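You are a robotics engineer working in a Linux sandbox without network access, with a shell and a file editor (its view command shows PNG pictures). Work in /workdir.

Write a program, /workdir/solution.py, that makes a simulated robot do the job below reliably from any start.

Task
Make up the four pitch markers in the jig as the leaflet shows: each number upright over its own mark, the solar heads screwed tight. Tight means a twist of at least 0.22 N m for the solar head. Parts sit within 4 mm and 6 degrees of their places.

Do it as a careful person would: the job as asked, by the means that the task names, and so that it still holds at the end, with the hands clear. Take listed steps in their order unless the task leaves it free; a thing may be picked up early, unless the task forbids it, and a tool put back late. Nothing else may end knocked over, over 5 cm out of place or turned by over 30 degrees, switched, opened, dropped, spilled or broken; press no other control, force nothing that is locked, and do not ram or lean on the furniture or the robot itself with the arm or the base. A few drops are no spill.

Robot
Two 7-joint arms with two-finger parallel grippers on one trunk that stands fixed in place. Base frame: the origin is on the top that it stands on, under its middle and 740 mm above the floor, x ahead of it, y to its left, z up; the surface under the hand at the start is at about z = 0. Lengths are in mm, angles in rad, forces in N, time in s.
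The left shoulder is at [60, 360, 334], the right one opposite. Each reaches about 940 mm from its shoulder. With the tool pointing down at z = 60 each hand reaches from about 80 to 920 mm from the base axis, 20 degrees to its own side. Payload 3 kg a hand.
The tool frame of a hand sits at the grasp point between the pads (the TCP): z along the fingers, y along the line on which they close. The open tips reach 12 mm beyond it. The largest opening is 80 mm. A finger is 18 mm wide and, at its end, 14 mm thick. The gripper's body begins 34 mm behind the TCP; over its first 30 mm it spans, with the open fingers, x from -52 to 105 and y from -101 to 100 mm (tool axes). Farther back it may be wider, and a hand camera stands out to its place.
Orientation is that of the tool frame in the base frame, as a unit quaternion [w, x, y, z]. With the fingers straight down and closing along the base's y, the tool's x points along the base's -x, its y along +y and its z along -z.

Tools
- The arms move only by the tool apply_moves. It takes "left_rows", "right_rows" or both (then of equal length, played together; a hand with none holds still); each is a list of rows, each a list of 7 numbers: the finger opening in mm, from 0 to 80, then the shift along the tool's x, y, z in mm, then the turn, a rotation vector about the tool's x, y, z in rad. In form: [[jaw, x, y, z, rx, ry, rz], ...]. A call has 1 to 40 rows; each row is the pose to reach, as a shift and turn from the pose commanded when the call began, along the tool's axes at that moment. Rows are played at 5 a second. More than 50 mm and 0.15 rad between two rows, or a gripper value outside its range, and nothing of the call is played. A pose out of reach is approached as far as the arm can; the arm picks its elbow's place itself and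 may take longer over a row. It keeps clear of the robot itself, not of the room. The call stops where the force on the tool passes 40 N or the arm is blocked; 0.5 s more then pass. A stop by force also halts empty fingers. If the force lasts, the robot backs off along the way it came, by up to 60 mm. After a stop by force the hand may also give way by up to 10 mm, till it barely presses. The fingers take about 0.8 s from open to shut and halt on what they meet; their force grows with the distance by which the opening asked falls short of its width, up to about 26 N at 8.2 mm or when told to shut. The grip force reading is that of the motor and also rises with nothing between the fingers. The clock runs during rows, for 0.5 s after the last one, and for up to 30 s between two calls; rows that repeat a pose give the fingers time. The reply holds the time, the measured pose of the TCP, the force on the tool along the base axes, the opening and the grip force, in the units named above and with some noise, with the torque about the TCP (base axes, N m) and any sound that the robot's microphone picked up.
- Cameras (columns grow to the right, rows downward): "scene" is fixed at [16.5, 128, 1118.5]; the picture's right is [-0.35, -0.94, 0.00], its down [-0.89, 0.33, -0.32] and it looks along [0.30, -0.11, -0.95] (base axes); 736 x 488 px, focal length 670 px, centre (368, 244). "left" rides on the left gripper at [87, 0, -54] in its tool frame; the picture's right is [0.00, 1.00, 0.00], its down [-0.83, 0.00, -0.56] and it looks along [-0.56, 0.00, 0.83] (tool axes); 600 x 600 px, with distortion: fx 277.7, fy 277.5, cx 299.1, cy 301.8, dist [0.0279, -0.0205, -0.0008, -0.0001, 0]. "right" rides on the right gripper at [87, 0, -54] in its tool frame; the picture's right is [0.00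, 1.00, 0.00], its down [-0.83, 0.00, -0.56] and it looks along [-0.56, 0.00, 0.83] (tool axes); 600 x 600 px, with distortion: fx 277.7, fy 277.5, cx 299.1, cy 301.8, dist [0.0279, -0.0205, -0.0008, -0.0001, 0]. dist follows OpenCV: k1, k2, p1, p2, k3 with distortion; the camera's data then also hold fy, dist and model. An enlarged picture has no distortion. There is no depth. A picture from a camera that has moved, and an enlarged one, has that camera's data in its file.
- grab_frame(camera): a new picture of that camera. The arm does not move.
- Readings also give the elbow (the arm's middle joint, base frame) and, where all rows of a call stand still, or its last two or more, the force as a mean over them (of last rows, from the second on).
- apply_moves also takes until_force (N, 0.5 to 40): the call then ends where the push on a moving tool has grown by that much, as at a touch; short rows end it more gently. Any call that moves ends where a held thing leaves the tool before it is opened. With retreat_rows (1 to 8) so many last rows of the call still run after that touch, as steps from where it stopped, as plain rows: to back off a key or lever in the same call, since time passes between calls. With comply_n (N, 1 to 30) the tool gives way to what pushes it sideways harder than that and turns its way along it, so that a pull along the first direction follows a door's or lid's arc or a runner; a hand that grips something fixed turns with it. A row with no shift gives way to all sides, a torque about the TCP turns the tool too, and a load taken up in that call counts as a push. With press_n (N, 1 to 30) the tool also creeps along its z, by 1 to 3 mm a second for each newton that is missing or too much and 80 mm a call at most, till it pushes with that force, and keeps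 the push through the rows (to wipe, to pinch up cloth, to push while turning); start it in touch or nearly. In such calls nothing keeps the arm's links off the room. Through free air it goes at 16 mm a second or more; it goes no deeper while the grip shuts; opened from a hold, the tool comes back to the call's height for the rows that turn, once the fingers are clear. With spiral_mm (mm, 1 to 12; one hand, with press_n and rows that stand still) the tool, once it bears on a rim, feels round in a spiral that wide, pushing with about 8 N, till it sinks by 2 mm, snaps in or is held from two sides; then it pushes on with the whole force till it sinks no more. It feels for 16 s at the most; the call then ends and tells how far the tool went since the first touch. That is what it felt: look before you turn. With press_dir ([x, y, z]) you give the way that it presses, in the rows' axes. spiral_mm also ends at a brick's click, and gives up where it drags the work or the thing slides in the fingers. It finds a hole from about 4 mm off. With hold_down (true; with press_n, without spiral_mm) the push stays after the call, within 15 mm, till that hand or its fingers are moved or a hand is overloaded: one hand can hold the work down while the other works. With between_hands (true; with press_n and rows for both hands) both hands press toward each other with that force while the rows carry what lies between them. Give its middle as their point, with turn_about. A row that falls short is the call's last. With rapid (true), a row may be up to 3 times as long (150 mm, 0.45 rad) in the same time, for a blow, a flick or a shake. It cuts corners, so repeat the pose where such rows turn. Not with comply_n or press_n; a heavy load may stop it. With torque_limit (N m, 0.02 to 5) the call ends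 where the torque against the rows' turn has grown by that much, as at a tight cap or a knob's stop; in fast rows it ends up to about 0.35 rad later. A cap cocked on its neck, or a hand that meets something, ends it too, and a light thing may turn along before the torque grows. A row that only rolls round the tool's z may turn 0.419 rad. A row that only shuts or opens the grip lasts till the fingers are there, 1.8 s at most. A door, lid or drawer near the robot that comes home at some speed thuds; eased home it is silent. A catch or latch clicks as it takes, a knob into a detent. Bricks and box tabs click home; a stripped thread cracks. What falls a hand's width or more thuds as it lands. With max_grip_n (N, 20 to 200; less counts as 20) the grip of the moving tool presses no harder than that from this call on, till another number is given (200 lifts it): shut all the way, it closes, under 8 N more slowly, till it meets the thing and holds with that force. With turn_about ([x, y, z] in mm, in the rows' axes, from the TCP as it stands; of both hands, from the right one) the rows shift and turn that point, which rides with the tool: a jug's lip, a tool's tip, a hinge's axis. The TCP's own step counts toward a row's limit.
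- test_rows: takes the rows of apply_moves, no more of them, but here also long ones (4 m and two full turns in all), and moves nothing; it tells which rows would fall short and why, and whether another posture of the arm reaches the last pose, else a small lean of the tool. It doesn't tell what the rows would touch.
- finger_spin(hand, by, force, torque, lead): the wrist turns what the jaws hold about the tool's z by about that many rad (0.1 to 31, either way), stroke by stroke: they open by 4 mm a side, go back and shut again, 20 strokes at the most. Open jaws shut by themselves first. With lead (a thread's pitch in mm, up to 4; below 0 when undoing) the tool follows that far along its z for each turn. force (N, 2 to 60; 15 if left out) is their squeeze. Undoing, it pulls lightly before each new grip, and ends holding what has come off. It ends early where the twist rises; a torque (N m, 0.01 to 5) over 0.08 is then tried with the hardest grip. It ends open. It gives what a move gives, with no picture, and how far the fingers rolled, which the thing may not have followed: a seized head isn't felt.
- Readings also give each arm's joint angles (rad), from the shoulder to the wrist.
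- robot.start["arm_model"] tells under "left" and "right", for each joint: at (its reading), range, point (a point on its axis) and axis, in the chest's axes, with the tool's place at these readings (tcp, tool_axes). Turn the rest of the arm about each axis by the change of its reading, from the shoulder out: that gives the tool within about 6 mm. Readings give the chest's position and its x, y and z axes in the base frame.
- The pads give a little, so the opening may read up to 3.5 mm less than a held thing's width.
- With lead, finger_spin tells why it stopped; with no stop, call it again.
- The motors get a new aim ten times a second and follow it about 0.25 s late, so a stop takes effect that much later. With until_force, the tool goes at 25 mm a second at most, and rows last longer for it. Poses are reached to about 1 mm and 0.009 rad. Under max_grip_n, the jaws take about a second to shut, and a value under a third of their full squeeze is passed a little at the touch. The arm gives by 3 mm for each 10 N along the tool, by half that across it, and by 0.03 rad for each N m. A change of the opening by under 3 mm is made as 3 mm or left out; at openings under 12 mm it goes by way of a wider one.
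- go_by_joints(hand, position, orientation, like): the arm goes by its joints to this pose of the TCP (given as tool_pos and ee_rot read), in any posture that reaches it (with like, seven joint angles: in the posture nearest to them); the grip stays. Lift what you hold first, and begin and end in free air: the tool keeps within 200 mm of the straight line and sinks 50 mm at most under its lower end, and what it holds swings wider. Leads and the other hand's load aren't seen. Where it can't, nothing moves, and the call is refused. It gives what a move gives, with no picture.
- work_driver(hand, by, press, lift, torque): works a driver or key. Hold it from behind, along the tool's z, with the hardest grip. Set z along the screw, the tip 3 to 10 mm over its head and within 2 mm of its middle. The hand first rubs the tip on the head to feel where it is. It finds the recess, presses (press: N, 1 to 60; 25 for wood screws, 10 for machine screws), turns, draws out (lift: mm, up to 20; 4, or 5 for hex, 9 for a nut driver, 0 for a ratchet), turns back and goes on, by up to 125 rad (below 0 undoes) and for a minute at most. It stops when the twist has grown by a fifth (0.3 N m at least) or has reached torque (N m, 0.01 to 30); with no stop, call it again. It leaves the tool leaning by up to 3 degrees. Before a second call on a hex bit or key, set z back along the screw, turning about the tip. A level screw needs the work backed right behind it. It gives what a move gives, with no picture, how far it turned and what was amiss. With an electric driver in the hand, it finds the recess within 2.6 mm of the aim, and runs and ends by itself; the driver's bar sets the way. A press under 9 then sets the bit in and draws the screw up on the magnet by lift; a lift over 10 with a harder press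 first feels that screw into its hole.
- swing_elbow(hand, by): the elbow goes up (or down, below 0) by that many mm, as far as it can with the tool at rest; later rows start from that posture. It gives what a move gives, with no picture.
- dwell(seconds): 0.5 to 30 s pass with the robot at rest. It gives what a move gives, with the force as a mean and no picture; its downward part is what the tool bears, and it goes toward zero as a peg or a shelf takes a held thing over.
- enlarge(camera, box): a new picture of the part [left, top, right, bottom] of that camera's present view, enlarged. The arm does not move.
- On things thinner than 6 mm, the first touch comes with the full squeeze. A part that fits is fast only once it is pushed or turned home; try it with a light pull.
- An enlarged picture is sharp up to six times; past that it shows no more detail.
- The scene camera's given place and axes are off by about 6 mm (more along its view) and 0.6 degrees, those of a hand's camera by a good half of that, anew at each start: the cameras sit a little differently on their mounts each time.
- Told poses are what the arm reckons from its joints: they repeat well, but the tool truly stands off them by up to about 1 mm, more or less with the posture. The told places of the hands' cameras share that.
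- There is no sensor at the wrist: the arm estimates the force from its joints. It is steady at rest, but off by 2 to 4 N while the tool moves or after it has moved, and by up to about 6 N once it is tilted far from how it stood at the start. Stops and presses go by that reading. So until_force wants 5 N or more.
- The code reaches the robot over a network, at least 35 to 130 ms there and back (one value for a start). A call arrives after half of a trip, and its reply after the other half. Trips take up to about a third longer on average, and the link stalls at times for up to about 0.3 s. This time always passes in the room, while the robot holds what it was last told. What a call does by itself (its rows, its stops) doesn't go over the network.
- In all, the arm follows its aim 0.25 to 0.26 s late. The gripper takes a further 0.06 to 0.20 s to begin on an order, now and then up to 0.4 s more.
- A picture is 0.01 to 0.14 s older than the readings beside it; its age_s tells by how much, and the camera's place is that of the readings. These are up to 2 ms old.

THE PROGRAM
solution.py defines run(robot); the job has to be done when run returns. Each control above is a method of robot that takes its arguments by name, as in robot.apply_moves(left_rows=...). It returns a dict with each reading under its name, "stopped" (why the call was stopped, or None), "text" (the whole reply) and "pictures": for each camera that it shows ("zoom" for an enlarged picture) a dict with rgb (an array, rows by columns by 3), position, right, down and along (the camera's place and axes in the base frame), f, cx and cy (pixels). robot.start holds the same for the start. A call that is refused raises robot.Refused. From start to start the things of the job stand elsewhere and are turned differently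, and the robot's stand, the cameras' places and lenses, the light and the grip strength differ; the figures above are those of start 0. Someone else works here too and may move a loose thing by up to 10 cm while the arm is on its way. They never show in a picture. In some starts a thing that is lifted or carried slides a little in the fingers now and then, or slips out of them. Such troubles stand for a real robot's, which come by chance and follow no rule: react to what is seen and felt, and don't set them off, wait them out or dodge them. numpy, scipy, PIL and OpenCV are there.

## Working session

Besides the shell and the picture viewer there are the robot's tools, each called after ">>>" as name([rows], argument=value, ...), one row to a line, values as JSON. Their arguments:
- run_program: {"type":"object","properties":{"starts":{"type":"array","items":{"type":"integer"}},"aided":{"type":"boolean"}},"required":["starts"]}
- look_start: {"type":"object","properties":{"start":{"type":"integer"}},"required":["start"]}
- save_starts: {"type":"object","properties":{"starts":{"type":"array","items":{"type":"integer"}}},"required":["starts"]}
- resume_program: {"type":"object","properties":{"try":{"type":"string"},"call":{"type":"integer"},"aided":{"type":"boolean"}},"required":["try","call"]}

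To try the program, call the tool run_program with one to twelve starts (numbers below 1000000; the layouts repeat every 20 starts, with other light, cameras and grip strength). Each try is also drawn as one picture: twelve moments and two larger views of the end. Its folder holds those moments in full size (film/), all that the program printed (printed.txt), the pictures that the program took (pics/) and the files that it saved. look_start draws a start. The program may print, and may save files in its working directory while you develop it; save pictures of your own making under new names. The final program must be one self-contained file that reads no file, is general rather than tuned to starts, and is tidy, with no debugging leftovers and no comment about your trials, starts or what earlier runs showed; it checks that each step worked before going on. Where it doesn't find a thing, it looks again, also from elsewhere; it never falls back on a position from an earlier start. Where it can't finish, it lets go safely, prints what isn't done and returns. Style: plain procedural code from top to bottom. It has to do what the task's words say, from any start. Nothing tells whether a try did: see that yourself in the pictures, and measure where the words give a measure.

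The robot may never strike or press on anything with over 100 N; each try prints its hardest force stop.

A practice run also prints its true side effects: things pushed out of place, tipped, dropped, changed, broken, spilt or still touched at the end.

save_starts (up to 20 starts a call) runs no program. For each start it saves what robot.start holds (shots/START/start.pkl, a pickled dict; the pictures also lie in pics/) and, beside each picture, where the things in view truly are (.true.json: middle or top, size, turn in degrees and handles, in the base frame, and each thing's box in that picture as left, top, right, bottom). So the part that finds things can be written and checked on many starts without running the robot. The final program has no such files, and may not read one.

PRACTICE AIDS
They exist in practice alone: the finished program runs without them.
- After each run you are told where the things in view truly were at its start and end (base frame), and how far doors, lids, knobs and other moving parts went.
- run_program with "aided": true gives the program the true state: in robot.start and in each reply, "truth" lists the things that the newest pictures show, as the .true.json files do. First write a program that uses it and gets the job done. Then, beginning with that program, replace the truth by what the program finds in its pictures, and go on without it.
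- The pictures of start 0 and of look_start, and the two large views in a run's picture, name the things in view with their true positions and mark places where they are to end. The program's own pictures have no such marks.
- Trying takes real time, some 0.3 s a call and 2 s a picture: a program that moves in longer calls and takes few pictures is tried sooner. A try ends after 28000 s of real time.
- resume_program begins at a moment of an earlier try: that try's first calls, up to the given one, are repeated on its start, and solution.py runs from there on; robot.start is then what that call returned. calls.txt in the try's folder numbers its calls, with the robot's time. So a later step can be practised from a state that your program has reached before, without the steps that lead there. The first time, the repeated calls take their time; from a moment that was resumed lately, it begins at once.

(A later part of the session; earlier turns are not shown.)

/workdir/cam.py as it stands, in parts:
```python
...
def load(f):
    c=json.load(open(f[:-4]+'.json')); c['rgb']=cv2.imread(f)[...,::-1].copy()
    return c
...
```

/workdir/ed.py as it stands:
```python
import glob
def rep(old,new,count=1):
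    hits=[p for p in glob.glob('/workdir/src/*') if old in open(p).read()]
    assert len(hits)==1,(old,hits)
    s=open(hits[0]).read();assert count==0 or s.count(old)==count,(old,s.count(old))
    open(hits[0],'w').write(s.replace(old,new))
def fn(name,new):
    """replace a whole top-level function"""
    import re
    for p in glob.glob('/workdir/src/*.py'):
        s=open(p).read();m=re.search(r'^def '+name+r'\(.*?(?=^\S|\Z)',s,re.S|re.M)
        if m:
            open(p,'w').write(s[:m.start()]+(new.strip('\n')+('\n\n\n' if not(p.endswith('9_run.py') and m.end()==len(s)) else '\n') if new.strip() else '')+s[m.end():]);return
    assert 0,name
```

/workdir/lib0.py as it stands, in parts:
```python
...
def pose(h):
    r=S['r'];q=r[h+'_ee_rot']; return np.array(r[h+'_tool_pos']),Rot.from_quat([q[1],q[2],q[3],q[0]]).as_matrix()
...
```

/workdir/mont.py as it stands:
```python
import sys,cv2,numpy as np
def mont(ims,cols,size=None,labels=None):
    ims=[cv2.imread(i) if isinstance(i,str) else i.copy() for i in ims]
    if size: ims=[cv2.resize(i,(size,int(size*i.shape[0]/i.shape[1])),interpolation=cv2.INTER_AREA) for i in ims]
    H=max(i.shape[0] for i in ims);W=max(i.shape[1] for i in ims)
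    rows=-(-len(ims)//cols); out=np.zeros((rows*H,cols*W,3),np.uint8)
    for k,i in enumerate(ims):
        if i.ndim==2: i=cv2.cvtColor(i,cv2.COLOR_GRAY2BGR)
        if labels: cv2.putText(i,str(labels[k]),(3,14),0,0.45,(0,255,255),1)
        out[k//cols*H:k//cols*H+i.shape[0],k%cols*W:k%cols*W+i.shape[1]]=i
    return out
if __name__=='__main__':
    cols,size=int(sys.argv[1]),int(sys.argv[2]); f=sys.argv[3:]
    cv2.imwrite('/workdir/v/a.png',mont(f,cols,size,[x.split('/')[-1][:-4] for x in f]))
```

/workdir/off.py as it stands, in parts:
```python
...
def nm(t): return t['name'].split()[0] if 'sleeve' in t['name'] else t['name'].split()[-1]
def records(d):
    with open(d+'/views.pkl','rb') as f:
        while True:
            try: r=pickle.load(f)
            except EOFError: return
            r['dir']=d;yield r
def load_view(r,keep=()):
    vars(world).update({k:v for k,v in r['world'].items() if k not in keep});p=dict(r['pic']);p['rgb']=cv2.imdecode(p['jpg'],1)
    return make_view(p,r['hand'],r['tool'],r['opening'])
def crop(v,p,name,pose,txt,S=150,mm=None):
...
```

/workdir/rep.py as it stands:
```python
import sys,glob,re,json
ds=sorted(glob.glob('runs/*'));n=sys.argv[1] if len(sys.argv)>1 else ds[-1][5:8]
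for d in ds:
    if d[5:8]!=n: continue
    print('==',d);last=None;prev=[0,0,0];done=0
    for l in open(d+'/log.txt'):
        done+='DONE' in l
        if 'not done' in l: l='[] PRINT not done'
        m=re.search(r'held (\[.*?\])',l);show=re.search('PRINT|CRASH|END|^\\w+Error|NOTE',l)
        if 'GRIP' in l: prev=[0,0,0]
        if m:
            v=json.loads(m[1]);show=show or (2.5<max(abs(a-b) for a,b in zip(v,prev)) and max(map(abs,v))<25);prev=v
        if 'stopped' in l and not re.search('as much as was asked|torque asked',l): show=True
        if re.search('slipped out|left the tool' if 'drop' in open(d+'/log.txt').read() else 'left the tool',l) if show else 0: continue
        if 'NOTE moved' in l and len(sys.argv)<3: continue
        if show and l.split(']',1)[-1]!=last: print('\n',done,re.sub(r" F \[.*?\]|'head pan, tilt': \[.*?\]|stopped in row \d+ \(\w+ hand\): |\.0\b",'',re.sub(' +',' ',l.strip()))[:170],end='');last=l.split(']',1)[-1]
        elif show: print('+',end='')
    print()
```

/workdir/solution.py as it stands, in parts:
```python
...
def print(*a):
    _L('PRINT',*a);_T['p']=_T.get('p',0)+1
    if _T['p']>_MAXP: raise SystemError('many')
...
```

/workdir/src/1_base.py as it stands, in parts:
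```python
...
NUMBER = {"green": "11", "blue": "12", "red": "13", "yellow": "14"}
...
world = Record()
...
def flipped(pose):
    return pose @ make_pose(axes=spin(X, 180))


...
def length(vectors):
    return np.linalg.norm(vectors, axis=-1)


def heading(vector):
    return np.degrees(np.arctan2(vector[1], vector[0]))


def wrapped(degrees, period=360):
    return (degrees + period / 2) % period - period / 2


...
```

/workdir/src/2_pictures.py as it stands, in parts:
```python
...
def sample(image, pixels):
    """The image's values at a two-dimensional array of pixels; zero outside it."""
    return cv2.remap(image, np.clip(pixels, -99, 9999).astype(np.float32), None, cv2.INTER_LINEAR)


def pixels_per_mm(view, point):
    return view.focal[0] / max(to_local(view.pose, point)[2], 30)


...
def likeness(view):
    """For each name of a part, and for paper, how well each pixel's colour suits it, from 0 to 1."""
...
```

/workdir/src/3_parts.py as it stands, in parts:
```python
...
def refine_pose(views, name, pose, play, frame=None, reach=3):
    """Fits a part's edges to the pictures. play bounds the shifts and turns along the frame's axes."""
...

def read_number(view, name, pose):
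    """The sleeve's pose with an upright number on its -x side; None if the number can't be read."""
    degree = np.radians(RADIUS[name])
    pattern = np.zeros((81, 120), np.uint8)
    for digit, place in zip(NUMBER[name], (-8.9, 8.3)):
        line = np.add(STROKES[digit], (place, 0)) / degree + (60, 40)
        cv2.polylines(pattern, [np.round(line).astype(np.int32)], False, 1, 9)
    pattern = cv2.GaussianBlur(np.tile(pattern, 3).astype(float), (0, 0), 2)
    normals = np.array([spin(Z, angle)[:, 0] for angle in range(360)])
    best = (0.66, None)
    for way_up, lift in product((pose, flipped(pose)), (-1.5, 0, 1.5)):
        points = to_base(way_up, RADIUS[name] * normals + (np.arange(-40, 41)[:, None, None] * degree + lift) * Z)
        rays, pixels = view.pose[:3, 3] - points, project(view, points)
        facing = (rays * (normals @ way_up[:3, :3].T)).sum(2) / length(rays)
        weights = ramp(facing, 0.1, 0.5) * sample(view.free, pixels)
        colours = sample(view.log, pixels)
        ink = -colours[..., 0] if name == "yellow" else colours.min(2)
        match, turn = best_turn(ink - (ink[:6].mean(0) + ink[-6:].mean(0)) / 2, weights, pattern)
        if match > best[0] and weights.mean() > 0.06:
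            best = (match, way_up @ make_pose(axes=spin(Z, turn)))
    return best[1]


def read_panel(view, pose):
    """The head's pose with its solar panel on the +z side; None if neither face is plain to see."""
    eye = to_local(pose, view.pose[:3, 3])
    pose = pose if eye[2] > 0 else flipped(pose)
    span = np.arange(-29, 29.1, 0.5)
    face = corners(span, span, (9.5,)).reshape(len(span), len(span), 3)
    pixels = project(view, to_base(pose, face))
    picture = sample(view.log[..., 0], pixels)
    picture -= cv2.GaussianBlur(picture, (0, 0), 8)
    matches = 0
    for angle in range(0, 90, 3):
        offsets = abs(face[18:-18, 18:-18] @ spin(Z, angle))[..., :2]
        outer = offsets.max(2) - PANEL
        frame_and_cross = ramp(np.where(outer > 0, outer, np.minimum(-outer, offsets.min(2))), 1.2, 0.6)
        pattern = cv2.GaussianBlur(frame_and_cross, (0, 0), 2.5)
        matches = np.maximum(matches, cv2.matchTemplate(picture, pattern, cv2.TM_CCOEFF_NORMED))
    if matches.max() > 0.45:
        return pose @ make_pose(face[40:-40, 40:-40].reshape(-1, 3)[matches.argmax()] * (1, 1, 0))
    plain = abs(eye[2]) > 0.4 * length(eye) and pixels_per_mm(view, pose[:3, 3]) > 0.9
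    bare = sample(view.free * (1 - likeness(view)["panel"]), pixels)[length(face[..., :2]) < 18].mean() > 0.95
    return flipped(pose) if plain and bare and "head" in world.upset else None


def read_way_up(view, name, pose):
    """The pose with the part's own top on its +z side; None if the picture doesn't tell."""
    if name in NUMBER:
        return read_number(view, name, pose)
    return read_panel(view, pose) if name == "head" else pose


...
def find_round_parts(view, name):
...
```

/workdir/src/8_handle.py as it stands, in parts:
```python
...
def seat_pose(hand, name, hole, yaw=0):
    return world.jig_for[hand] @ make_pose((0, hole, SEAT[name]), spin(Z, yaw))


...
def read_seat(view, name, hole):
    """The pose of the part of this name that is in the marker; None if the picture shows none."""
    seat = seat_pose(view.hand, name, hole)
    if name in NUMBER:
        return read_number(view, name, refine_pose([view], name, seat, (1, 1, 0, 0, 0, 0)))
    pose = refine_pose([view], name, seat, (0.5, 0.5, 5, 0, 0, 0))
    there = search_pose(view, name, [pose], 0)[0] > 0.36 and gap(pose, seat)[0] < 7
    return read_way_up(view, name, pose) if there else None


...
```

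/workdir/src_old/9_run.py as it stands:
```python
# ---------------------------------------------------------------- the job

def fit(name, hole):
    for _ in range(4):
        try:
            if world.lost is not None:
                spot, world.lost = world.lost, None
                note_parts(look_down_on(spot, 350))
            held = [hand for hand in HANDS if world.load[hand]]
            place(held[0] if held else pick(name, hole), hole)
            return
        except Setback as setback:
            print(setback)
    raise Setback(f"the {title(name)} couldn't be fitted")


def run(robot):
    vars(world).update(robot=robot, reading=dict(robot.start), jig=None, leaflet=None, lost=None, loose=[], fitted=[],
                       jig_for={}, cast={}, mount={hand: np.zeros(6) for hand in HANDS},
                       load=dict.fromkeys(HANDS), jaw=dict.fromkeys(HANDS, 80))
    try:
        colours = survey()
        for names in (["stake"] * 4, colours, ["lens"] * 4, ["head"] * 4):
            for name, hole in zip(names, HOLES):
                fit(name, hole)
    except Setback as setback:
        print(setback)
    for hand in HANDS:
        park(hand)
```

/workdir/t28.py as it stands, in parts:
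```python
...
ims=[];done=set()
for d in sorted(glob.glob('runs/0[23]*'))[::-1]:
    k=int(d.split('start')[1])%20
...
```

>>> run_program(starts=[54,49,45,57,59,58], aided=true)

```text
start 54: the program ran to its end; ended at 1221 s after 467 calls; force stops 0; side effects: none; picture: runs/035_start54/film.png
truly, at the start (base frame, mm): marker stake middle [317.0, 214.0, 28.0], turned -121.0 degrees; green number sleeve middle [247.0, -117.0, 25.0], turned -21.0 degrees; marker lens middle [563.0, -427.0, 14.0], turned 103.0 degrees; marker stake middle [291.0, 171.0, 28.0], turned -121.0 degrees; blue number sleeve middle [472.0, -132.0, 25.0], turned 35.0 degrees; marker lens middle [539.0, -259.0, 14.0], turned 167.0 degrees; marker stake middle [266.0, 128.0, 28.0], turned -121.0 degrees; red number sleeve middle [463.0, -251.0, 25.0], turned 12.0 degrees; marker lens middle [263.0, -523.0, 14.0], turned -47.0 degrees; marker stake middle [240.0, 85.0, 28.0], turned -121.0 degrees; yellow number sleeve middle [262.0, -371.0, 25.0], turned -19.0 degrees; solar head middle [446.0, -430.0, 9.0], turned -141.0 degrees; solar head middle [339.0, -614.0, 9.0], turned 106.0 degrees; solar head middle [469.0, -540.0, 9.0], turned 110.0 degrees; solar head middle [730.0, -454.0, 9.0], turned -153.0 degrees; marker leaflet middle [700.0, -153.0, 133.0], turned -87.0 degrees
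truly, at the end (base frame, mm): green number sleeve middle [375.0, -85.0, 80.0], turned 31.0 degrees; marker lens middle [374.0, -175.0, 119.0], turned 144.0 degrees; blue number sleeve middle [374.0, -175.0, 80.0], turned 150.0 degrees; marker lens middle [374.0, -85.0, 119.0], turned -173.0 degrees; red number sleeve middle [374.0, -265.0, 80.0], turned 147.0 degrees; marker lens middle [374.0, -265.0, 119.0], turned -47.0 degrees; yellow number sleeve middle [375.0, -355.0, 80.0], turned 26.0 degrees; marker lens middle [374.0, -354.0, 119.0], turned 144.0 degrees; solar head middle [374.0, -85.0, 142.0], turned -154.0 degrees; solar head middle [374.0, -265.0, 142.0], turned 153.0 degrees; solar head middle [374.0, -175.0, 142.0], turned 141.0 degrees; solar head middle [374.0, -355.0, 142.0], turned -83.0 degrees

start 49: the program ran to its end; ended at 1161 s after 460 calls; force stops 0; side effects: none; picture: runs/035_start49/film.png
truly, at the start (base frame, mm): marker stake middle [443.0, 323.0, 28.0], turned -95.0 degrees; green number sleeve middle [114.0, -121.0, 25.0], turned -39.0 degrees; marker lens middle [426.0, -456.0, 14.0], turned -129.0 degrees; marker stake middle [438.0, 273.0, 28.0], turned -95.0 degrees; blue number sleeve middle [202.0, 121.0, 25.0], turned -48.0 degrees; marker lens middle [89.0, -228.0, 14.0], turned 58.0 degrees; marker stake middle [434.0, 223.0, 28.0], turned -95.0 degrees; red number sleeve middle [263.0, -353.0, 25.0], turned 33.0 degrees; marker lens middle [436.0, -182.0, 14.0], turned 99.0 degrees; marker stake middle [430.0, 173.0, 28.0], turned -95.0 degrees; yellow number sleeve middle [198.0, -64.0, 25.0], turned -51.0 degrees; marker lens middle [343.0, -459.0, 14.0], turned -105.0 degrees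; solar head middle [211.0, -224.0, 9.0], turned -5.0 degrees; solar head middle [528.0, -313.0, 9.0], turned -92.0 degrees; solar head middle [389.0, -321.0, 9.0], turned -85.0 degrees; marker leaflet middle [638.0, -34.0, 133.0], turned -94.0 degrees
truly, at the end (base frame, mm): green number sleeve middle [324.0, 65.0, 80.0], turned 150.0 degrees; marker lens middle [324.0, -204.0, 119.0], turned -86.0 degrees; marker stake middle [324.0, -115.0, 73.0], turned 90.0 degrees; blue number sleeve middle [324.0, -25.0, 80.0], turned -90.0 degrees; marker lens middle [324.0, -25.0, 119.0], turned -2.0 degrees; marker stake middle [324.0, -25.0, 73.0], turned 91.0 degrees; red number sleeve middle [324.0, -115.0, 80.0], turned 150.0 degrees; marker lens middle [324.0, 65.0, 119.0], turned -140.0 degrees; marker stake middle [324.0, 65.0, 73.0], turned 91.0 degrees; yellow number sleeve middle [324.0, -205.0, 80.0], turned 29.0 degrees; marker lens middle [324.0, -116.0, 119.0], turned -106.0 degrees; solar head middle [324.0, 65.0, 142.0], turned -135.0 degrees; solar head middle [324.0, -115.0, 142.0], turned -86.0 degrees; solar head middle [324.0, -25.0, 142.0], turned -33.0 degrees; solar head middle [324.0, -205.0, 142.0], turned -130.0 degrees

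start 45: the program ran to its end; ended at 1251 s after 486 calls; force stops 0; side effects: none; picture: runs/035_start45/film.png
truly, at the start (base frame, mm): marker stake middle [444.0, 426.0, 28.0], turned -85.0 degrees; green number sleeve middle [514.0, -249.0, 25.0], turned -180.0 degrees; marker lens middle [132.0, -118.0, 14.0], turned 96.0 degrees; marker stake middle [448.0, 376.0, 28.0], turned -85.0 degrees; blue number sleeve middle [192.0, 138.0, 25.0], turned -66.0 degrees; marker lens middle [451.0, -247.0, 14.0], turned 109.0 degrees; marker stake middle [453.0, 326.0, 28.0], turned -85.0 degrees; red number sleeve middle [475.0, -10.0, 25.0], turned 95.0 degrees; marker lens middle [368.0, -298.0, 14.0], turned -11.0 degrees; marker stake middle [458.0, 276.0, 28.0], turned -85.0 degrees; yellow number sleeve middle [125.0, -187.0, 25.0], turned 67.0 degrees; marker lens middle [305.0, -157.0, 14.0], turned -98.0 degrees; solar head middle [255.0, -305.0, 9.0], turned -140.0 degrees; solar head middle [531.0, -125.0, 9.0], turned -145.0 degrees; solar head middle [225.0, -420.0, 9.0], turned 121.0 degrees; solar head middle [515.0, -366.0, 9.0], turned -30.0 degrees
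truly, at the end (base frame, mm): green number sleeve middle [374.0, 115.0, 80.0], turned 150.0 degrees; marker lens middle [374.0, 25.0, 119.0], turned 156.0 degrees; blue number sleeve middle [375.0, 25.0, 80.0], turned -90.0 degrees; marker lens middle [374.0, -64.0, 119.0], turned 170.0 degrees; red number sleeve middle [374.0, -64.0, 80.0], turned 149.0 degrees; yellow number sleeve middle [374.0, -154.0, 80.0], turned 150.0 degrees; marker lens middle [374.0, 115.0, 119.0], turned 165.0 degrees; solar head middle [374.0, 25.0, 142.0], turned -90.0 degrees; solar head middle [374.0, 115.0, 142.0], turned -159.0 degrees; solar head middle [374.0, -155.0, 142.0], turned -29.0 degrees; solar head middle [374.0, -65.0, 142.0], turned 0.0 degrees

start 57: the program ran to its end; ended at 1198 s after 472 calls; force stops 0; side effects: none; picture: runs/035_start57/film.png
truly, at the start (base frame, mm): marker stake middle [440.0, 230.0, 28.0], turned -112.0 degrees; green number sleeve middle [298.0, -357.0, 25.0], turned 107.0 degrees; marker lens middle [428.0, -584.0, 14.0], turned 30.0 degrees; marker stake middle [422.0, 183.0, 28.0], turned -112.0 degrees; blue number sleeve middle [481.0, -353.0, 25.0], turned 32.0 degrees; marker lens middle [300.0, -530.0, 14.0], turned -118.0 degrees; marker stake middle [403.0, 137.0, 28.0], turned -112.0 degrees; red number sleeve middle [182.0, -356.0, 25.0], turned -145.0 degrees; marker lens middle [205.0, -487.0, 14.0], turned -2.0 degrees; marker stake middle [385.0, 90.0, 28.0], turned -112.0 degrees; yellow number sleeve middle [243.0, 11.0, 25.0], turned 167.0 degrees; marker lens middle [628.0, -432.0, 14.0], turned -81.0 degrees; solar head middle [395.0, -507.0, 9.0], turned 22.0 degrees; solar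 head middle [603.0, -581.0, 9.0], turned -83.0 degrees; solar head middle [523.0, -487.0, 9.0], turned 46.0 degrees; marker leaflet middle [696.0, -161.0, 133.0], turned -88.0 degrees
truly, at the end (base frame, mm): green number sleeve middle [374.0, -85.0, 80.0], turned -89.0 degrees; marker lens middle [373.0, -355.0, 119.0], turned 49.0 degrees; blue number sleeve middle [374.0, -175.0, 80.0], turned 29.0 degrees; marker lens middle [374.0, -264.0, 119.0], turned -116.0 degrees; red number sleeve middle [374.0, -265.0, 80.0], turned -89.0 degrees; yellow number sleeve middle [373.0, -355.0, 80.0], turned 147.0 degrees; solar head middle [374.0, -355.0, 142.0], turned 90.0 degrees; solar head middle [374.0, -85.0, 142.0], turned -49.0 degrees; solar head middle [374.0, -265.0, 142.0], turned -35.0 degrees; solar head middle [374.0, -175.0, 142.0], turned 88.0 degrees

start 59: the program ran to its end; ended at 1087 s after 447 calls; force stops 0; side effects: none; picture: runs/035_start59/film.png
truly, at the start (base frame, mm): marker stake middle [317.0, 410.0, 28.0], turned -54.0 degrees; green number sleeve middle [189.0, -26.0, 25.0], turned 50.0 degrees; marker lens middle [229.0, -337.0, 14.0], turned 84.0 degrees; marker stake middle [346.0, 370.0, 28.0], turned -54.0 degrees; marker lens middle [397.0, -325.0, 14.0], turned 148.0 degrees; marker stake middle [376.0, 329.0, 28.0], turned -54.0 degrees; red number sleeve middle [138.0, 77.0, 25.0], turned -29.0 degrees; marker lens middle [494.0, -320.0, 14.0], turned 21.0 degrees; marker stake middle [406.0, 289.0, 28.0], turned -54.0 degrees; marker lens middle [382.0, -439.0, 14.0], turned -52.0 degrees; solar head middle [301.0, -390.0, 9.0], turned 98.0 degrees; solar head middle [409.0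, -206.0, 9.0], turned -38.0 degrees; solar head middle [436.0, -30.0, 9.0], turned -72.0 degrees; solar head middle [246.0, -193.0, 9.0], turned -116.0 degrees; marker leaflet middle [603.0, -52.0, 133.0], turned -94.0 degrees; ball of twine middle [684.0, 510.0, 35.0], turned -84.0 degrees
truly, at the end (base frame, mm): green number sleeve middle [324.0, 165.0, 80.0], turned 147.0 degrees; marker lens middle [324.0, 75.0, 119.0], turned 122.0 degrees; marker stake middle [324.0, -15.0, 73.0], turned 1.0 degrees; blue number sleeve middle [324.0, 75.0, 80.0], turned 149.0 degrees; marker lens middle [324.0, 165.0, 119.0], turned -95.0 degrees; marker stake middle [324.0, 75.0, 73.0], turned 86.0 degrees; red number sleeve middle [324.0, -15.0, 80.0], turned -89.0 degrees; marker lens middle [324.0, -15.0, 119.0], turned 20.0 degrees; marker stake middle [324.0, 165.0, 73.0], turned 87.0 degrees; yellow number sleeve middle [324.0, -105.0, 80.0], turned -93.0 degrees; marker lens middle [324.0, -105.0, 119.0], turned -55.0 degrees; solar head middle [324.0, -105.0, 142.0], turned 145.0 degrees; solar head middle [324.0, -15.0, 142.0], turned -67.0 degrees; solar head middle [324.0, 165.0, 142.0], turned -71.0 degrees; solar head middle [324.0, 75.0, 142.0], turned -94.0 degrees

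start 58: the program ran to its end; ended at 1139 s after 453 calls; force stops 0; side effects: none; picture: runs/035_start58/film.png
truly, at the start (base frame, mm): marker stake middle [311.0, 406.0, 28.0], turned -89.0 degrees; green number sleeve middle [156.0, -95.0, 25.0], turned 149.0 degrees; marker lens middle [656.0, -320.0, 14.0], turned -103.0 degrees; marker stake middle [312.0, 356.0, 28.0], turned -89.0 degrees; blue number sleeve middle [142.0, 116.0, 25.0], turned -144.0 degrees; marker lens middle [578.0, -315.0, 14.0], turned -81.0 degrees; marker stake middle [313.0, 306.0, 28.0], turned -89.0 degrees; red number sleeve middle [498.0, 30.0, 25.0], turned 148.0 degrees; marker lens middle [510.0, -324.0, 14.0], turned -28.0 degrees; marker stake middle [314.0, 256.0, 28.0], turned -89.0 degrees; yellow number sleeve middle [489.0, 146.0, 25.0], turned 109.0 degrees; marker lens middle [464.0, -121.0, 14.0], turned -26.0 degrees; solar head middle [372.0, -380.0, 9.0], turned -14.0 degrees; solar head middle [187.0, -295.0, 9.0], turned 35.0 degrees; solar head middle [472.0, -212.0, 9.0], turned -125.0 degrees; solar head middle [476.0, -401.0, 9.0], turned 85.0 degrees
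truly, at the end (base frame, mm): marker stake middle [374.0, -155.0, 73.0], turned -3.0 degrees; green number sleeve middle [374.0, 115.0, 80.0], turned -91.0 degrees; marker lens middle [375.0, -155.0, 119.0], turned -166.0 degrees; blue number sleeve middle [373.0, 25.0, 80.0], turned 147.0 degrees; marker lens middle [374.0, -65.0, 119.0], turned -86.0 degrees; red number sleeve middle [374.0, -65.0, 80.0], turned 149.0 degrees; yellow number sleeve middle [374.0, -155.0, 80.0], turned 28.0 degrees; solar head middle [374.0, -65.0, 142.0], turned -8.0 degrees; solar head middle [374.0, 25.0, 142.0], turned -61.0 degrees; solar head middle [374.0, 115.0, 142.0], turned 21.0 degrees; solar head middle [374.0, -155.0, 142.0], turned 89.0 degrees
```

```bash
cd /workdir; python3 rep.py 035 | cut -c1-150; for s in 54 59 58; do grep -E "SEAT|DONE (gr|bl|re|ye|he)|straighten .*stopped" runs/035_start$s/log.txt | sed -E 's/^\[[0-9]+ [0-9]+s\] +//; s/DONE head.*/|/; s/DONE.*/;/; s/apply.*/BLOCK/; s/SEAT //' | tr '\n' ' '; echo; echo; done
```

```text
== runs/035_start45

 12 [348 744s] PRINT the number 11 doesn't show+
 16 [486 1251s] END 148.71
== runs/035_start49

 13 [377 851s] PRINT the number 12 doesn't show
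 16 [460 1161s] END 139
== runs/035_start54

 14 [395 979s] PRINT the number 13 doesn't show++
 15 [432 1072s] apply pick/arrive/glide r [727.1, -457.5, 67] w 52.8 held [-2.8, -0.3, 2] tilt 0/0 yaw -153
 15 [441 1088s] apply put/feel_in/press_down r [376.3, -361, 155] w 52.8 held [-3.4, -0.2, 2.4] tilt 1/0 yaw -73 {'stopped': 'it sank and bears again,
 15 [459 1209s] apply tighten/straighten l [375.9, -352.5, 146.7] w 52.8 {'stopped': 'the torque grew by the amount asked; the commanded pose is n', '
 16 [467 1221s] END 126.08
== runs/035_start57

 7 [260 510s] apply put/glide l [372.7, -354.8, 112.3] w 42.5 held [-0, 0.9, 3] tilt 1/0 yaw 151
 13 [388 814s] apply pick/arrive/glide r [522.4, -486.7, 63.8] w 53 held [-0.6, -0.2, 2.7] tilt 0/0 yaw 46
 16 [472 1198s] END 175.42
== runs/035_start58

 14 [410 981s] PRINT the number 13 doesn't show
 15 [448 1131s] apply tighten/straighten r [374.4, -154.9, 144.6] w 53.4 {'stopped': 'the torque grew by the amount asked; the commanded pose is ', 's
 16 [453 1139s] END 150.59
== runs/035_start59

 10 [282 515s] apply pick/arrive/glide r [494.1, -320.2, 73.5] w 38.5 held [0.2, 0.2, 14] tilt 0/0 yaw 18
 12 [345 689s] apply tighten/straighten l [324.8, 164.6, 144.8] w 52.9 {'stopped': 'the torque grew by the amount asked; the commanded pose is n', 'st
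 15 [441 1076s] apply tighten/straighten l [323.1, -105.2, 147.4] w 53.1 {'stopped': 'the torque grew by the amount asked; the commanded pose is n', '
 16 [447 1087s] END 126.58
green 0.0 1.0 0.0 ; blue 0.0 -1.0 0.0 ; red -0.0 -1.0 0.0 ; yellow -1.0 -2.0 0.0 ; green -5.07 -4.0 -4.0 green -0.07 1.0 1.0 | blue -4.07 -4.0 -3.0 blue 1.93 0.0 0.0 | red False 0.0 0.0 red False -3.0 -3.0 red False -4.0 -4.0 red -0.07 -3.0 -4.0 | yellow -5.0 -6.0 -4.0 BLOCK yellow -4.0 -4.0 -2.0 | 

green 0.0 0.0 0.0 ; blue 1.0 1.0 1.0 ; red 0.23 0.0 0.0 ; yellow False -1.0 0.0 yellow 1.23 -1.0 0.0 ; green -4.0 -4.0 -4.0 BLOCK green -3.0 -3.0 -3.0 | blue -1.0 -1.0 -4.0 | red -5.0 -5.0 -4.0 red -1.0 1.0 1.0 | yellow -5.0 -5.0 -4.0 BLOCK yellow -3.0 -3.0 -2.0 | 

green 2.0 3.0 0.0 ; blue -1.1 0.0 0.0 ; red 1.9 3.0 1.0 ; yellow 0.9 1.0 0.0 ; green -1.0 -1.0 -4.0 | blue -2.0 -3.0 -4.0 | red False 4.0 1.0 red -2.0 -1.0 -4.0 | yellow -4.1 -4.0 -4.0 BLOCK yellow -2.1 -2.0 -3.0 | 
```

```bash
cd /workdir && export OMP_NUM_THREADS=1 && cat > t30.py <<'E'
import off
from off import *
ims=[];rel=[];M=[]
bt=best_turn;log=[]
def spy(*a):
    r=bt(*a);log.append((*r,a[1].mean()));return r
off.best_turn=spy
for d in sorted(glob.glob('runs/03[045]*')):
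    prev=None
    for r in records(d):
        if 'straighten' not in r['who']: continue
        v=load_view(r);hole=r['step'][1];col=next(p.name for p in world.fitted if p.hole==hole and p.name in NUMBER)
        T={n:min((t for t in r['truth'] if nm(t)==n),key=lambda t:length(t['centre']-seat_pose('left',n,hole)[:3,3]),default=None) for n in('stake','head',col)}
        if None in T.values(): continue
        a=wrapped(T['head']['yaw']-T['stake']['yaw'])
        if prev and prev[0]==hole: rel.append(int(wrapped(a-prev[1])))
        prev=(hole,a);log.clear();p=read_seat(v,col,hole);b=max(log[:3]);tr=wrapped(T[col]['yaw']+90,120)
        M.append((b[0],wrapped(b[1],120)-tr))
        if p is None:
            print(d[5:],col,round(b[0],2),wrapped(b[1],120),tr,round(b[2],2),round(heading(r['tool'][:3,1])-90))
            ims.append(crop(v,seat_pose('left',col,hole)[:3,3],col,refine_pose([v],col,seat_pose(v.hand,col,hole),(1,1,0,0,0,0)),f'{d[5:]} {b[0]:.2f}',240))
print(rel);M=np.array(M);print(len(M),np.percentile(M[:,0],[0,5,25,50,95]).round(2),np.percentile(M[:,1],[0,5,25,50,75,95,100]))
cv2.imwrite('m.png',mont(ims,4))
E
python3 t30.py
```

```text
030_start35 red 0.34 52.0 -2.0 0.24 7
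030_start35 red 0.64 -1.0 -1.0 0.23 21
035_start45 green 0.29 -16.0 -6.0 0.24 50
035_start45 green 0.21 -19.0 -6.0 0.23 45
035_start45 green 0.64 -2.0 0.0 0.22 83
035_start49 blue 0.29 52.0 0.0 0.23 -95
035_start54 red 0.25 -9.0 0.0 0.24 52
035_start54 red 0.52 -2.0 -3.0 0.22 43
035_start54 red 0.24 58.0 -4.0 0.23 -20
035_start58 red 0.3 -59.0 4.0 0.24 -97
[1, 0, 1, -1, 0, -1, 1, 0, 0, 0, -1, 0, 0, 0, 0, 1, 0, 0, 0, 0, -1, 0, 1, 0, -1, 0, 1, 0, 0, 0, 0, 0, 0, -2, 0, 1, -1, 0, 1, 0, 1, 0]
88 [0.21 0.29 0.77 0.84 0.93] [-63.  -3.  -1.   0.   1.   2.  62.]
```

View /workdir/m.png

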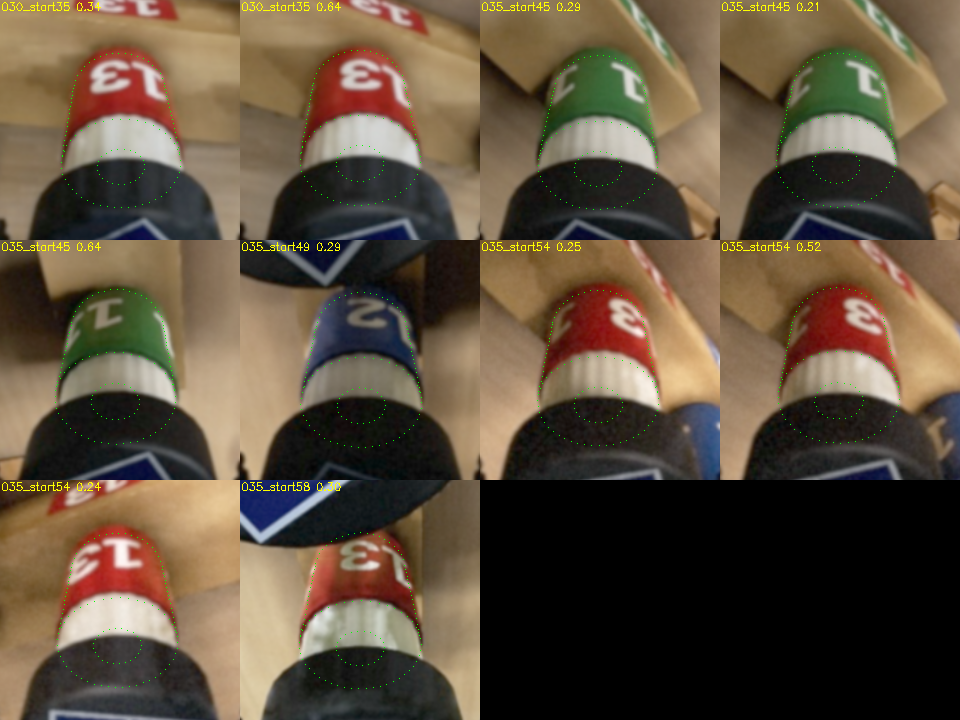

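```bash
cd /workdir && export OMP_NUM_THREADS=1 && python3 - <<'E'
from ed import *
rep("def read_number(view, name, pose):","def read_number(view, name, pose, reach=1.5):")
rep('''"""The sleeve's pose with an upright number on its -x side; None if the number can't be read."""''',
'''"""The sleeve's pose with an upright number on its -x side; None if none can be read within reach of its middle."""''')
rep("product((pose, flipped(pose)), (-1.5, 0, 1.5)):","product((pose, flipped(pose)), np.arange(-reach, reach + 1, 1.5)):")
rep("return read_number(view, name, refine_pose([view], name, seat, (1, 1, 0, 0, 0, 0)))","return read_number(view, name, refine_pose([view], name, seat, (1, 1, 0, 0, 0, 0)), 6)")
E
python3 t30.py 2>&1 | head -8; grep -ho "[a-z(L)]*:[0-9.]*@[-0-9,]*FALSE" runs/03[45]*/log.txt | sort | uniq -c | head -40; grep -c FALSE runs/03[45]*/log.txt
```

```text
035_start45 green 0.53 -6.0 -6.0 0.23 50
035_start54 red 0.66 1.0 0.0 0.22 52
[1, 0, 1, -1, 0, -1, 1, 0, 0, 0, -1, 0, 0, 0, 0, 1, 0, 0, 0, 0, -1, 0, 1, 0, -1, 0, 1, 0, 0, 0, 0, 0, 0, -2, 0, 1, -1, 0, 1, 0, 1, 0]
88 [0.41 0.54 0.63 0.68 0.86] [-4. -2. -1.  0.  0.  1.  2.]
      1 head:0.52@733,-454FALSE
      1 head:0.56@731,-453FALSE
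      1 head:0.69@733,526FALSE
      1 head:0.73@264,400FALSE
      1 head:0.86@731,-455FALSE
      1 head:1.18@730,-455FALSE
      1 head:1.27@731,-453FALSE
      1 head:1.28@731,-453FALSE
      1 lens:0.63@580,-317FALSE
      1 lens:0.64@579,-315FALSE
      1 lens:0.89@579,-313FALSE
      1 lens:0.91@579,-317FALSE
      1 lens:0.92@657,-323FALSE
      1 lens:0.97@580,-314FALSE
      1 lens:0.97@658,-319FALSE
runs/034_start34/log.txt:0
runs/034_start37/log.txt:0
runs/034_start39/log.txt:1
runs/035_start45/log.txt:0
runs/035_start49/log.txt:0
runs/035_start54/log.txt:6
runs/035_start57/log.txt:0
runs/035_start58/log.txt:5
runs/035_start59/log.txt:0
```

```bash
cd /workdir && export OMP_NUM_THREADS=1 && grep -E "733,526|264,400" runs/03[45]*/log.txt | cut -c1-220; cat fal.py; grep -c "seek" runs/035*/log.txt
```

```text
runs/034_start39/log.txt:[56 80s]   SEE green:1.22/0.8 red:1.22/0.6 head:1.27/0.4 blue:0.85/0.4 stake:0.91/0.4 stake:0.90/0.6 stake:0.89/0.3 stake:0.88/0.5 head:0.69@733,526FALSE
runs/035_start58/log.txt:[56 77s]   SEE green:1.13/0.8 blue:1.06/1.3 head:1.28/2.4 head:1.27/2.8 head:1.26/1.6 head:1.26/3.3 yellow:0.96/2.8 red:0.94/1.9 lens:0.97/1.4 lens:0.94/1.8 lens:0.89@579,-313FALSE stake:0.88/3.3
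from off import *
ims=[]
for d in sorted(glob.glob('runs/'+sys.argv[1]+'_*')):
    fs=[(int(l[1:].split()[0]),m) for l in open(d+'/log.txt') if 'SEE' in l for m in re.findall(r'(\w+)(\(L\))?:([\d.]+)@(-?\d+),(-?\d+)FALSE',l)]
    if not fs: continue
    R=list(records(d));allt=[t for r in R[:20] for t in r['truth'] or []]
    for n,(name,L,s,x,y) in fs:
        p=np.array([float(x),float(y),HALF[name] if name!='stake' else 20])
        if any(nm(t)==name and length(t['centre']-p)<12 for t in allt): continue
        best=None
        for r in [r for r in R if r['n']==n or (r['n']<=n<60)]:
            vars(world).update(R[-1]['world']);v=load_view(r,('cast','mount','jig','leaflet'));sc=search_pose(v,name,[make_pose(p)],2)[0] if r['n']!=n or n<60 else 0
            if best is None or abs(sc-float(s))<best[0]: best=(abs(sc-float(s)),v,r['n'])
        ims.append(crop(best[1],p,name,make_pose(p) if name!='stake' else None,f"{d[5:]} {best[2]}\n{name}{L} {s}",200,100))
print(len(ims));ims+=[ims[0]*0]*(-len(ims)%5)
cv2.imwrite('m.png',np.vstack([np.hstack(ims[i:i+5]) for i in range(0,len(ims),5)]))
runs/035_start45/log.txt:0
runs/035_start49/log.txt:0
runs/035_start54/log.txt:0
runs/035_start57/log.txt:0
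runs/035_start58/log.txt:0
runs/035_start59/log.txt:0
```

```bash
cd /workdir && export OMP_NUM_THREADS=1 && cat > t31.py <<'E'
import off
from off import *
ims=[]
for d,p in (('034_start39',(733,526,9)),('035_start58',(264,400,9))):
    R=list(islice(records('runs/'+d),20));vars(world).update(R[-1]['world'])
    for r in R[:15]:
        v=load_view(r,('cast','mount','jig','leaflet'));world.loose=[];world.cradle=[]
        for q in find_round_parts(v,'head'):
            if length(q.pose[:3,3]-p)<15 and q.score>.6: ims.append(crop(v,q.pose[:3,3],'head',q.pose,f'{q.score:.2f} {pixels_per_mm(v,np.array(p)):.2f}',300,100))
cv2.imwrite('m.png',mont(ims,4))
E
python3 t31.py
```

```text
(no output)
```

View /workdir/m.png

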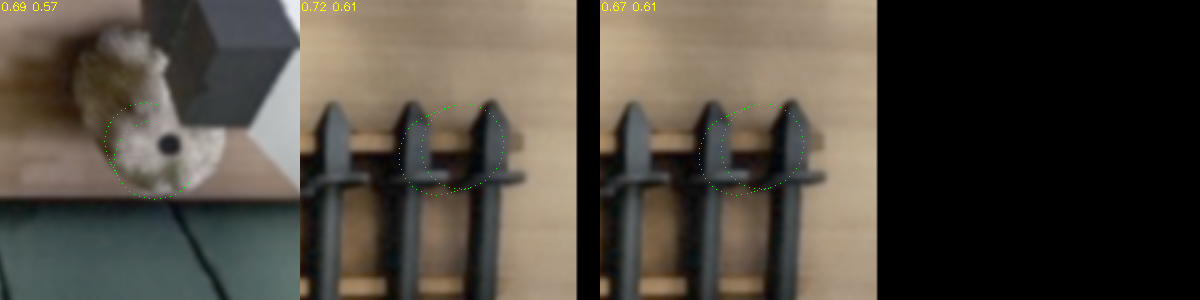

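```bash
cd /workdir && export OMP_NUM_THREADS=1 && cat > t32.py <<'E'
import off,inspect
from off import *
src=open('src/3_parts.py').read();f=src[src.index('def read_panel'):src.index('def read_way_up')]
exec(f.replace("    if matches.max() > 0.","    world.m=(matches.max(),sample(likeness(view)['panel'],pixels)[length(face[...,:2])<18].mean())\n    if matches.max() > 0."),vars(off))
out=[]
mp=off.measure_part
def spy(v,n,p,read=False):
    q=mp(v,n,p,read);q.m=world.m;return q
off.measure_part=spy
for d in sorted(glob.glob('runs/0[23]*'))[int(sys.argv[1])::2]:
    if not glob.glob(d+'/views.pkl') or not glob.glob(d+'/state*'): continue
    R=list(islice(records(d),30));allt=[t for r in R for t in r['truth'] or [] if nm(t)=='head'];vars(world).update(R[-1]['world'])
    if len(R)<18: continue
    for r in R:
        v=load_view(r,('cast','mount','jig','leaflet'));world.loose=[];world.upset=set()
        for q in find_round_parts(v,'head'):
            out.append((q.score-.3*q.read,*q.m,pixels_per_mm(v,q.pose[:3,3]),min(length(t['centre']-q.pose[:3,3]) for t in allt),int(d.split('start')[1]),*q.pose[:2,3]))
np.save(f'v/heads{sys.argv[1]}.npy',out)
E
python3 t32.py 0 & python3 t32.py 1; wait; python3 - <<'E'
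import numpy as np
np.set_printoptions(suppress=True,precision=2,linewidth=200)
A=np.vstack([np.load(f'/workdir/v/heads{i}.npy') for i in (0,1)]);T=A[A[:,4]<12];F=A[(A[:,4]>40)&(A[:,0]<.6)]
print(len(T),len(F));print(np.percentile(T[:,:3],[1,5,10,25,50],axis=0));print(np.percentile(T[T[:,0]<.6,:3],[10,25,50,75],axis=0),(T[:,0]<.6).sum())
print(F[F[:,1]>.42])
E
```

```text
1229 2921
[[0.37 0.26 0.  ]
 [0.53 0.29 0.11]
 [0.64 0.43 0.37]
 [0.87 0.73 0.86]
 [0.93 0.83 0.92]]
[[0.36 0.26 0.  ]
 [0.41 0.27 0.05]
 [0.5  0.31 0.25]
 [0.56 0.55 0.64]] 99
[[   0.39    0.45    0.03    1.48   60.06   21.    299.57  -67.63]
 [   0.51    0.45    0.85    0.63  177.89   23.    497.63  232.88]
 [   0.55    0.44    0.85    0.61  172.99   23.    508.97  225.3 ]
 [   0.3     0.42    0.      1.23  107.29   23.    404.48  146.58]
 [   0.48    0.44    0.      0.86  148.86   25.    304.93 -164.41]
 [   0.43    0.44    0.      0.85  148.03   25.    304.26 -165.06]
 [   0.36    0.42    0.      1.24  163.26   25.    415.68   -9.44]
 [   0.48    0.42    0.      0.59  559.18   25.    409.05  420.72]
 [   0.41    0.44    0.      0.84  146.89   25.    303.84 -166.12]
 [   0.42    0.45    0.      0.6   406.5    31.    299.21  458.26]
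 [   0.37    0.49    0.      0.68  628.58   33.    392.53  404.75]
 [   0.38    0.43    0.      0.6   454.12   30.    277.62  370.97]
 [   0.52    0.43    0.49    0.75   92.97   35.    188.49 -124.13]
 [   0.34    0.44    0.      0.56  639.25   39.    720.8   542.3 ]
 [   0.26    0.43    0.      0.6    80.32   20.    373.35 -194.73]
 [   0.54    0.42    0.81    0.62  172.98   23.    508.35  225.46]
 [   0.51    0.44    0.77    0.61  170.16   23.    508.39  222.53]
 [   0.35    0.44    0.      1.51  594.09   23.    433.62  651.26]
 [   0.37    0.45    0.      1.25  151.65   37.    312.57 -379.71]
 [   0.4     0.5     0.      0.94  256.23   37.    185.26 -359.82]
 [   0.42    0.46    0.      0.61  646.9    58.    263.48  400.37]
 [   0.37    0.47    0.      0.61  646.61   58.    263.72  400.15]
 [   0.4     0.43    0.      1.3   459.42   27.    358.22  309.77]
 [   0.46    0.42    0.      0.65  415.49   27.    385.04  268.34]
 [   0.4     0.44    0.      0.75  345.52   22.    375.35  375.98]
 [   0.35    0.43    0.      0.7   405.52   22.    420.67  457.51]
 [   0.33    0.46    0.      0.73  394.26   22.    380.16  431.68]
 [   0.34    0.43    0.      1.41  466.45   22.    354.21  499.05]
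 [   0.34    0.44    0.      0.9   189.7    24.    529.66 -232.93]
 [   0.47    0.43    0.      0.58  617.84   32.    418.63  455.37]
 [   0.58    0.43    0.72    0.58  172.37   28.    508.77  158.11]
 [   0.34    0.46    0.      1.25  382.61   28.    316.02  328.78]
 [   0.58    0.42    0.34    0.65  701.63   34.    -28.2    87.12]
 [   0.38    0.44    0.      0.8   547.55   34.    287.6    94.14]
 [   0.41    0.45    0.      0.53  135.42   34.    653.82 -342.04]
 [   0.39    0.48    0.      1.18  375.79   34.    253.72 -107.13]
 [   0.45    0.46    0.      0.73  379.52   36.    393.76  322.48]
 [   0.4     0.43    0.      1.45  453.53   36.    360.52  389.04]
 [   0.35    0.45    0.      0.77  385.27   36.    433.89  340.58]
 [   0.39    0.45    0.      0.56  448.01   38.    759.4   196.86]
 [   0.29    0.44    0.      0.61  325.19   38.    296.56  294.46]
 [   0.37    0.45    0.      0.61  405.92   38.    262.95  402.21]
 [   0.35    0.44    0.      0.61  395.38   38.    263.14  387.41]
 [   0.53    0.43    0.59    0.93  362.15   38.    134.04  113.06]
 [   0.42    0.42    0.      1.36  314.97   38.    272.68  258.48]
 [   0.28    0.44    0.      0.85  338.34   38.    343.8   333.81]
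 [   0.36    0.42    0.      0.78  394.19   38.    262.29  385.3 ]
 [   0.41    0.44    0.      0.76  340.2    38.    334.96  334.35]
 [   0.38    0.43    0.      0.93  203.91   38.    339.44  -57.06]
 [   0.39    0.47    0.      0.57  630.28   39.    733.3   525.76]
 [   0.31    0.43    0.      1.26  237.5    49.    353.46  -33.97]
 [   0.4     0.42    0.      0.83  479.46   49.    429.36  202.85]
 [   0.53    0.44    0.76    1.17  130.19   59.    132.45 -129.31]]
```

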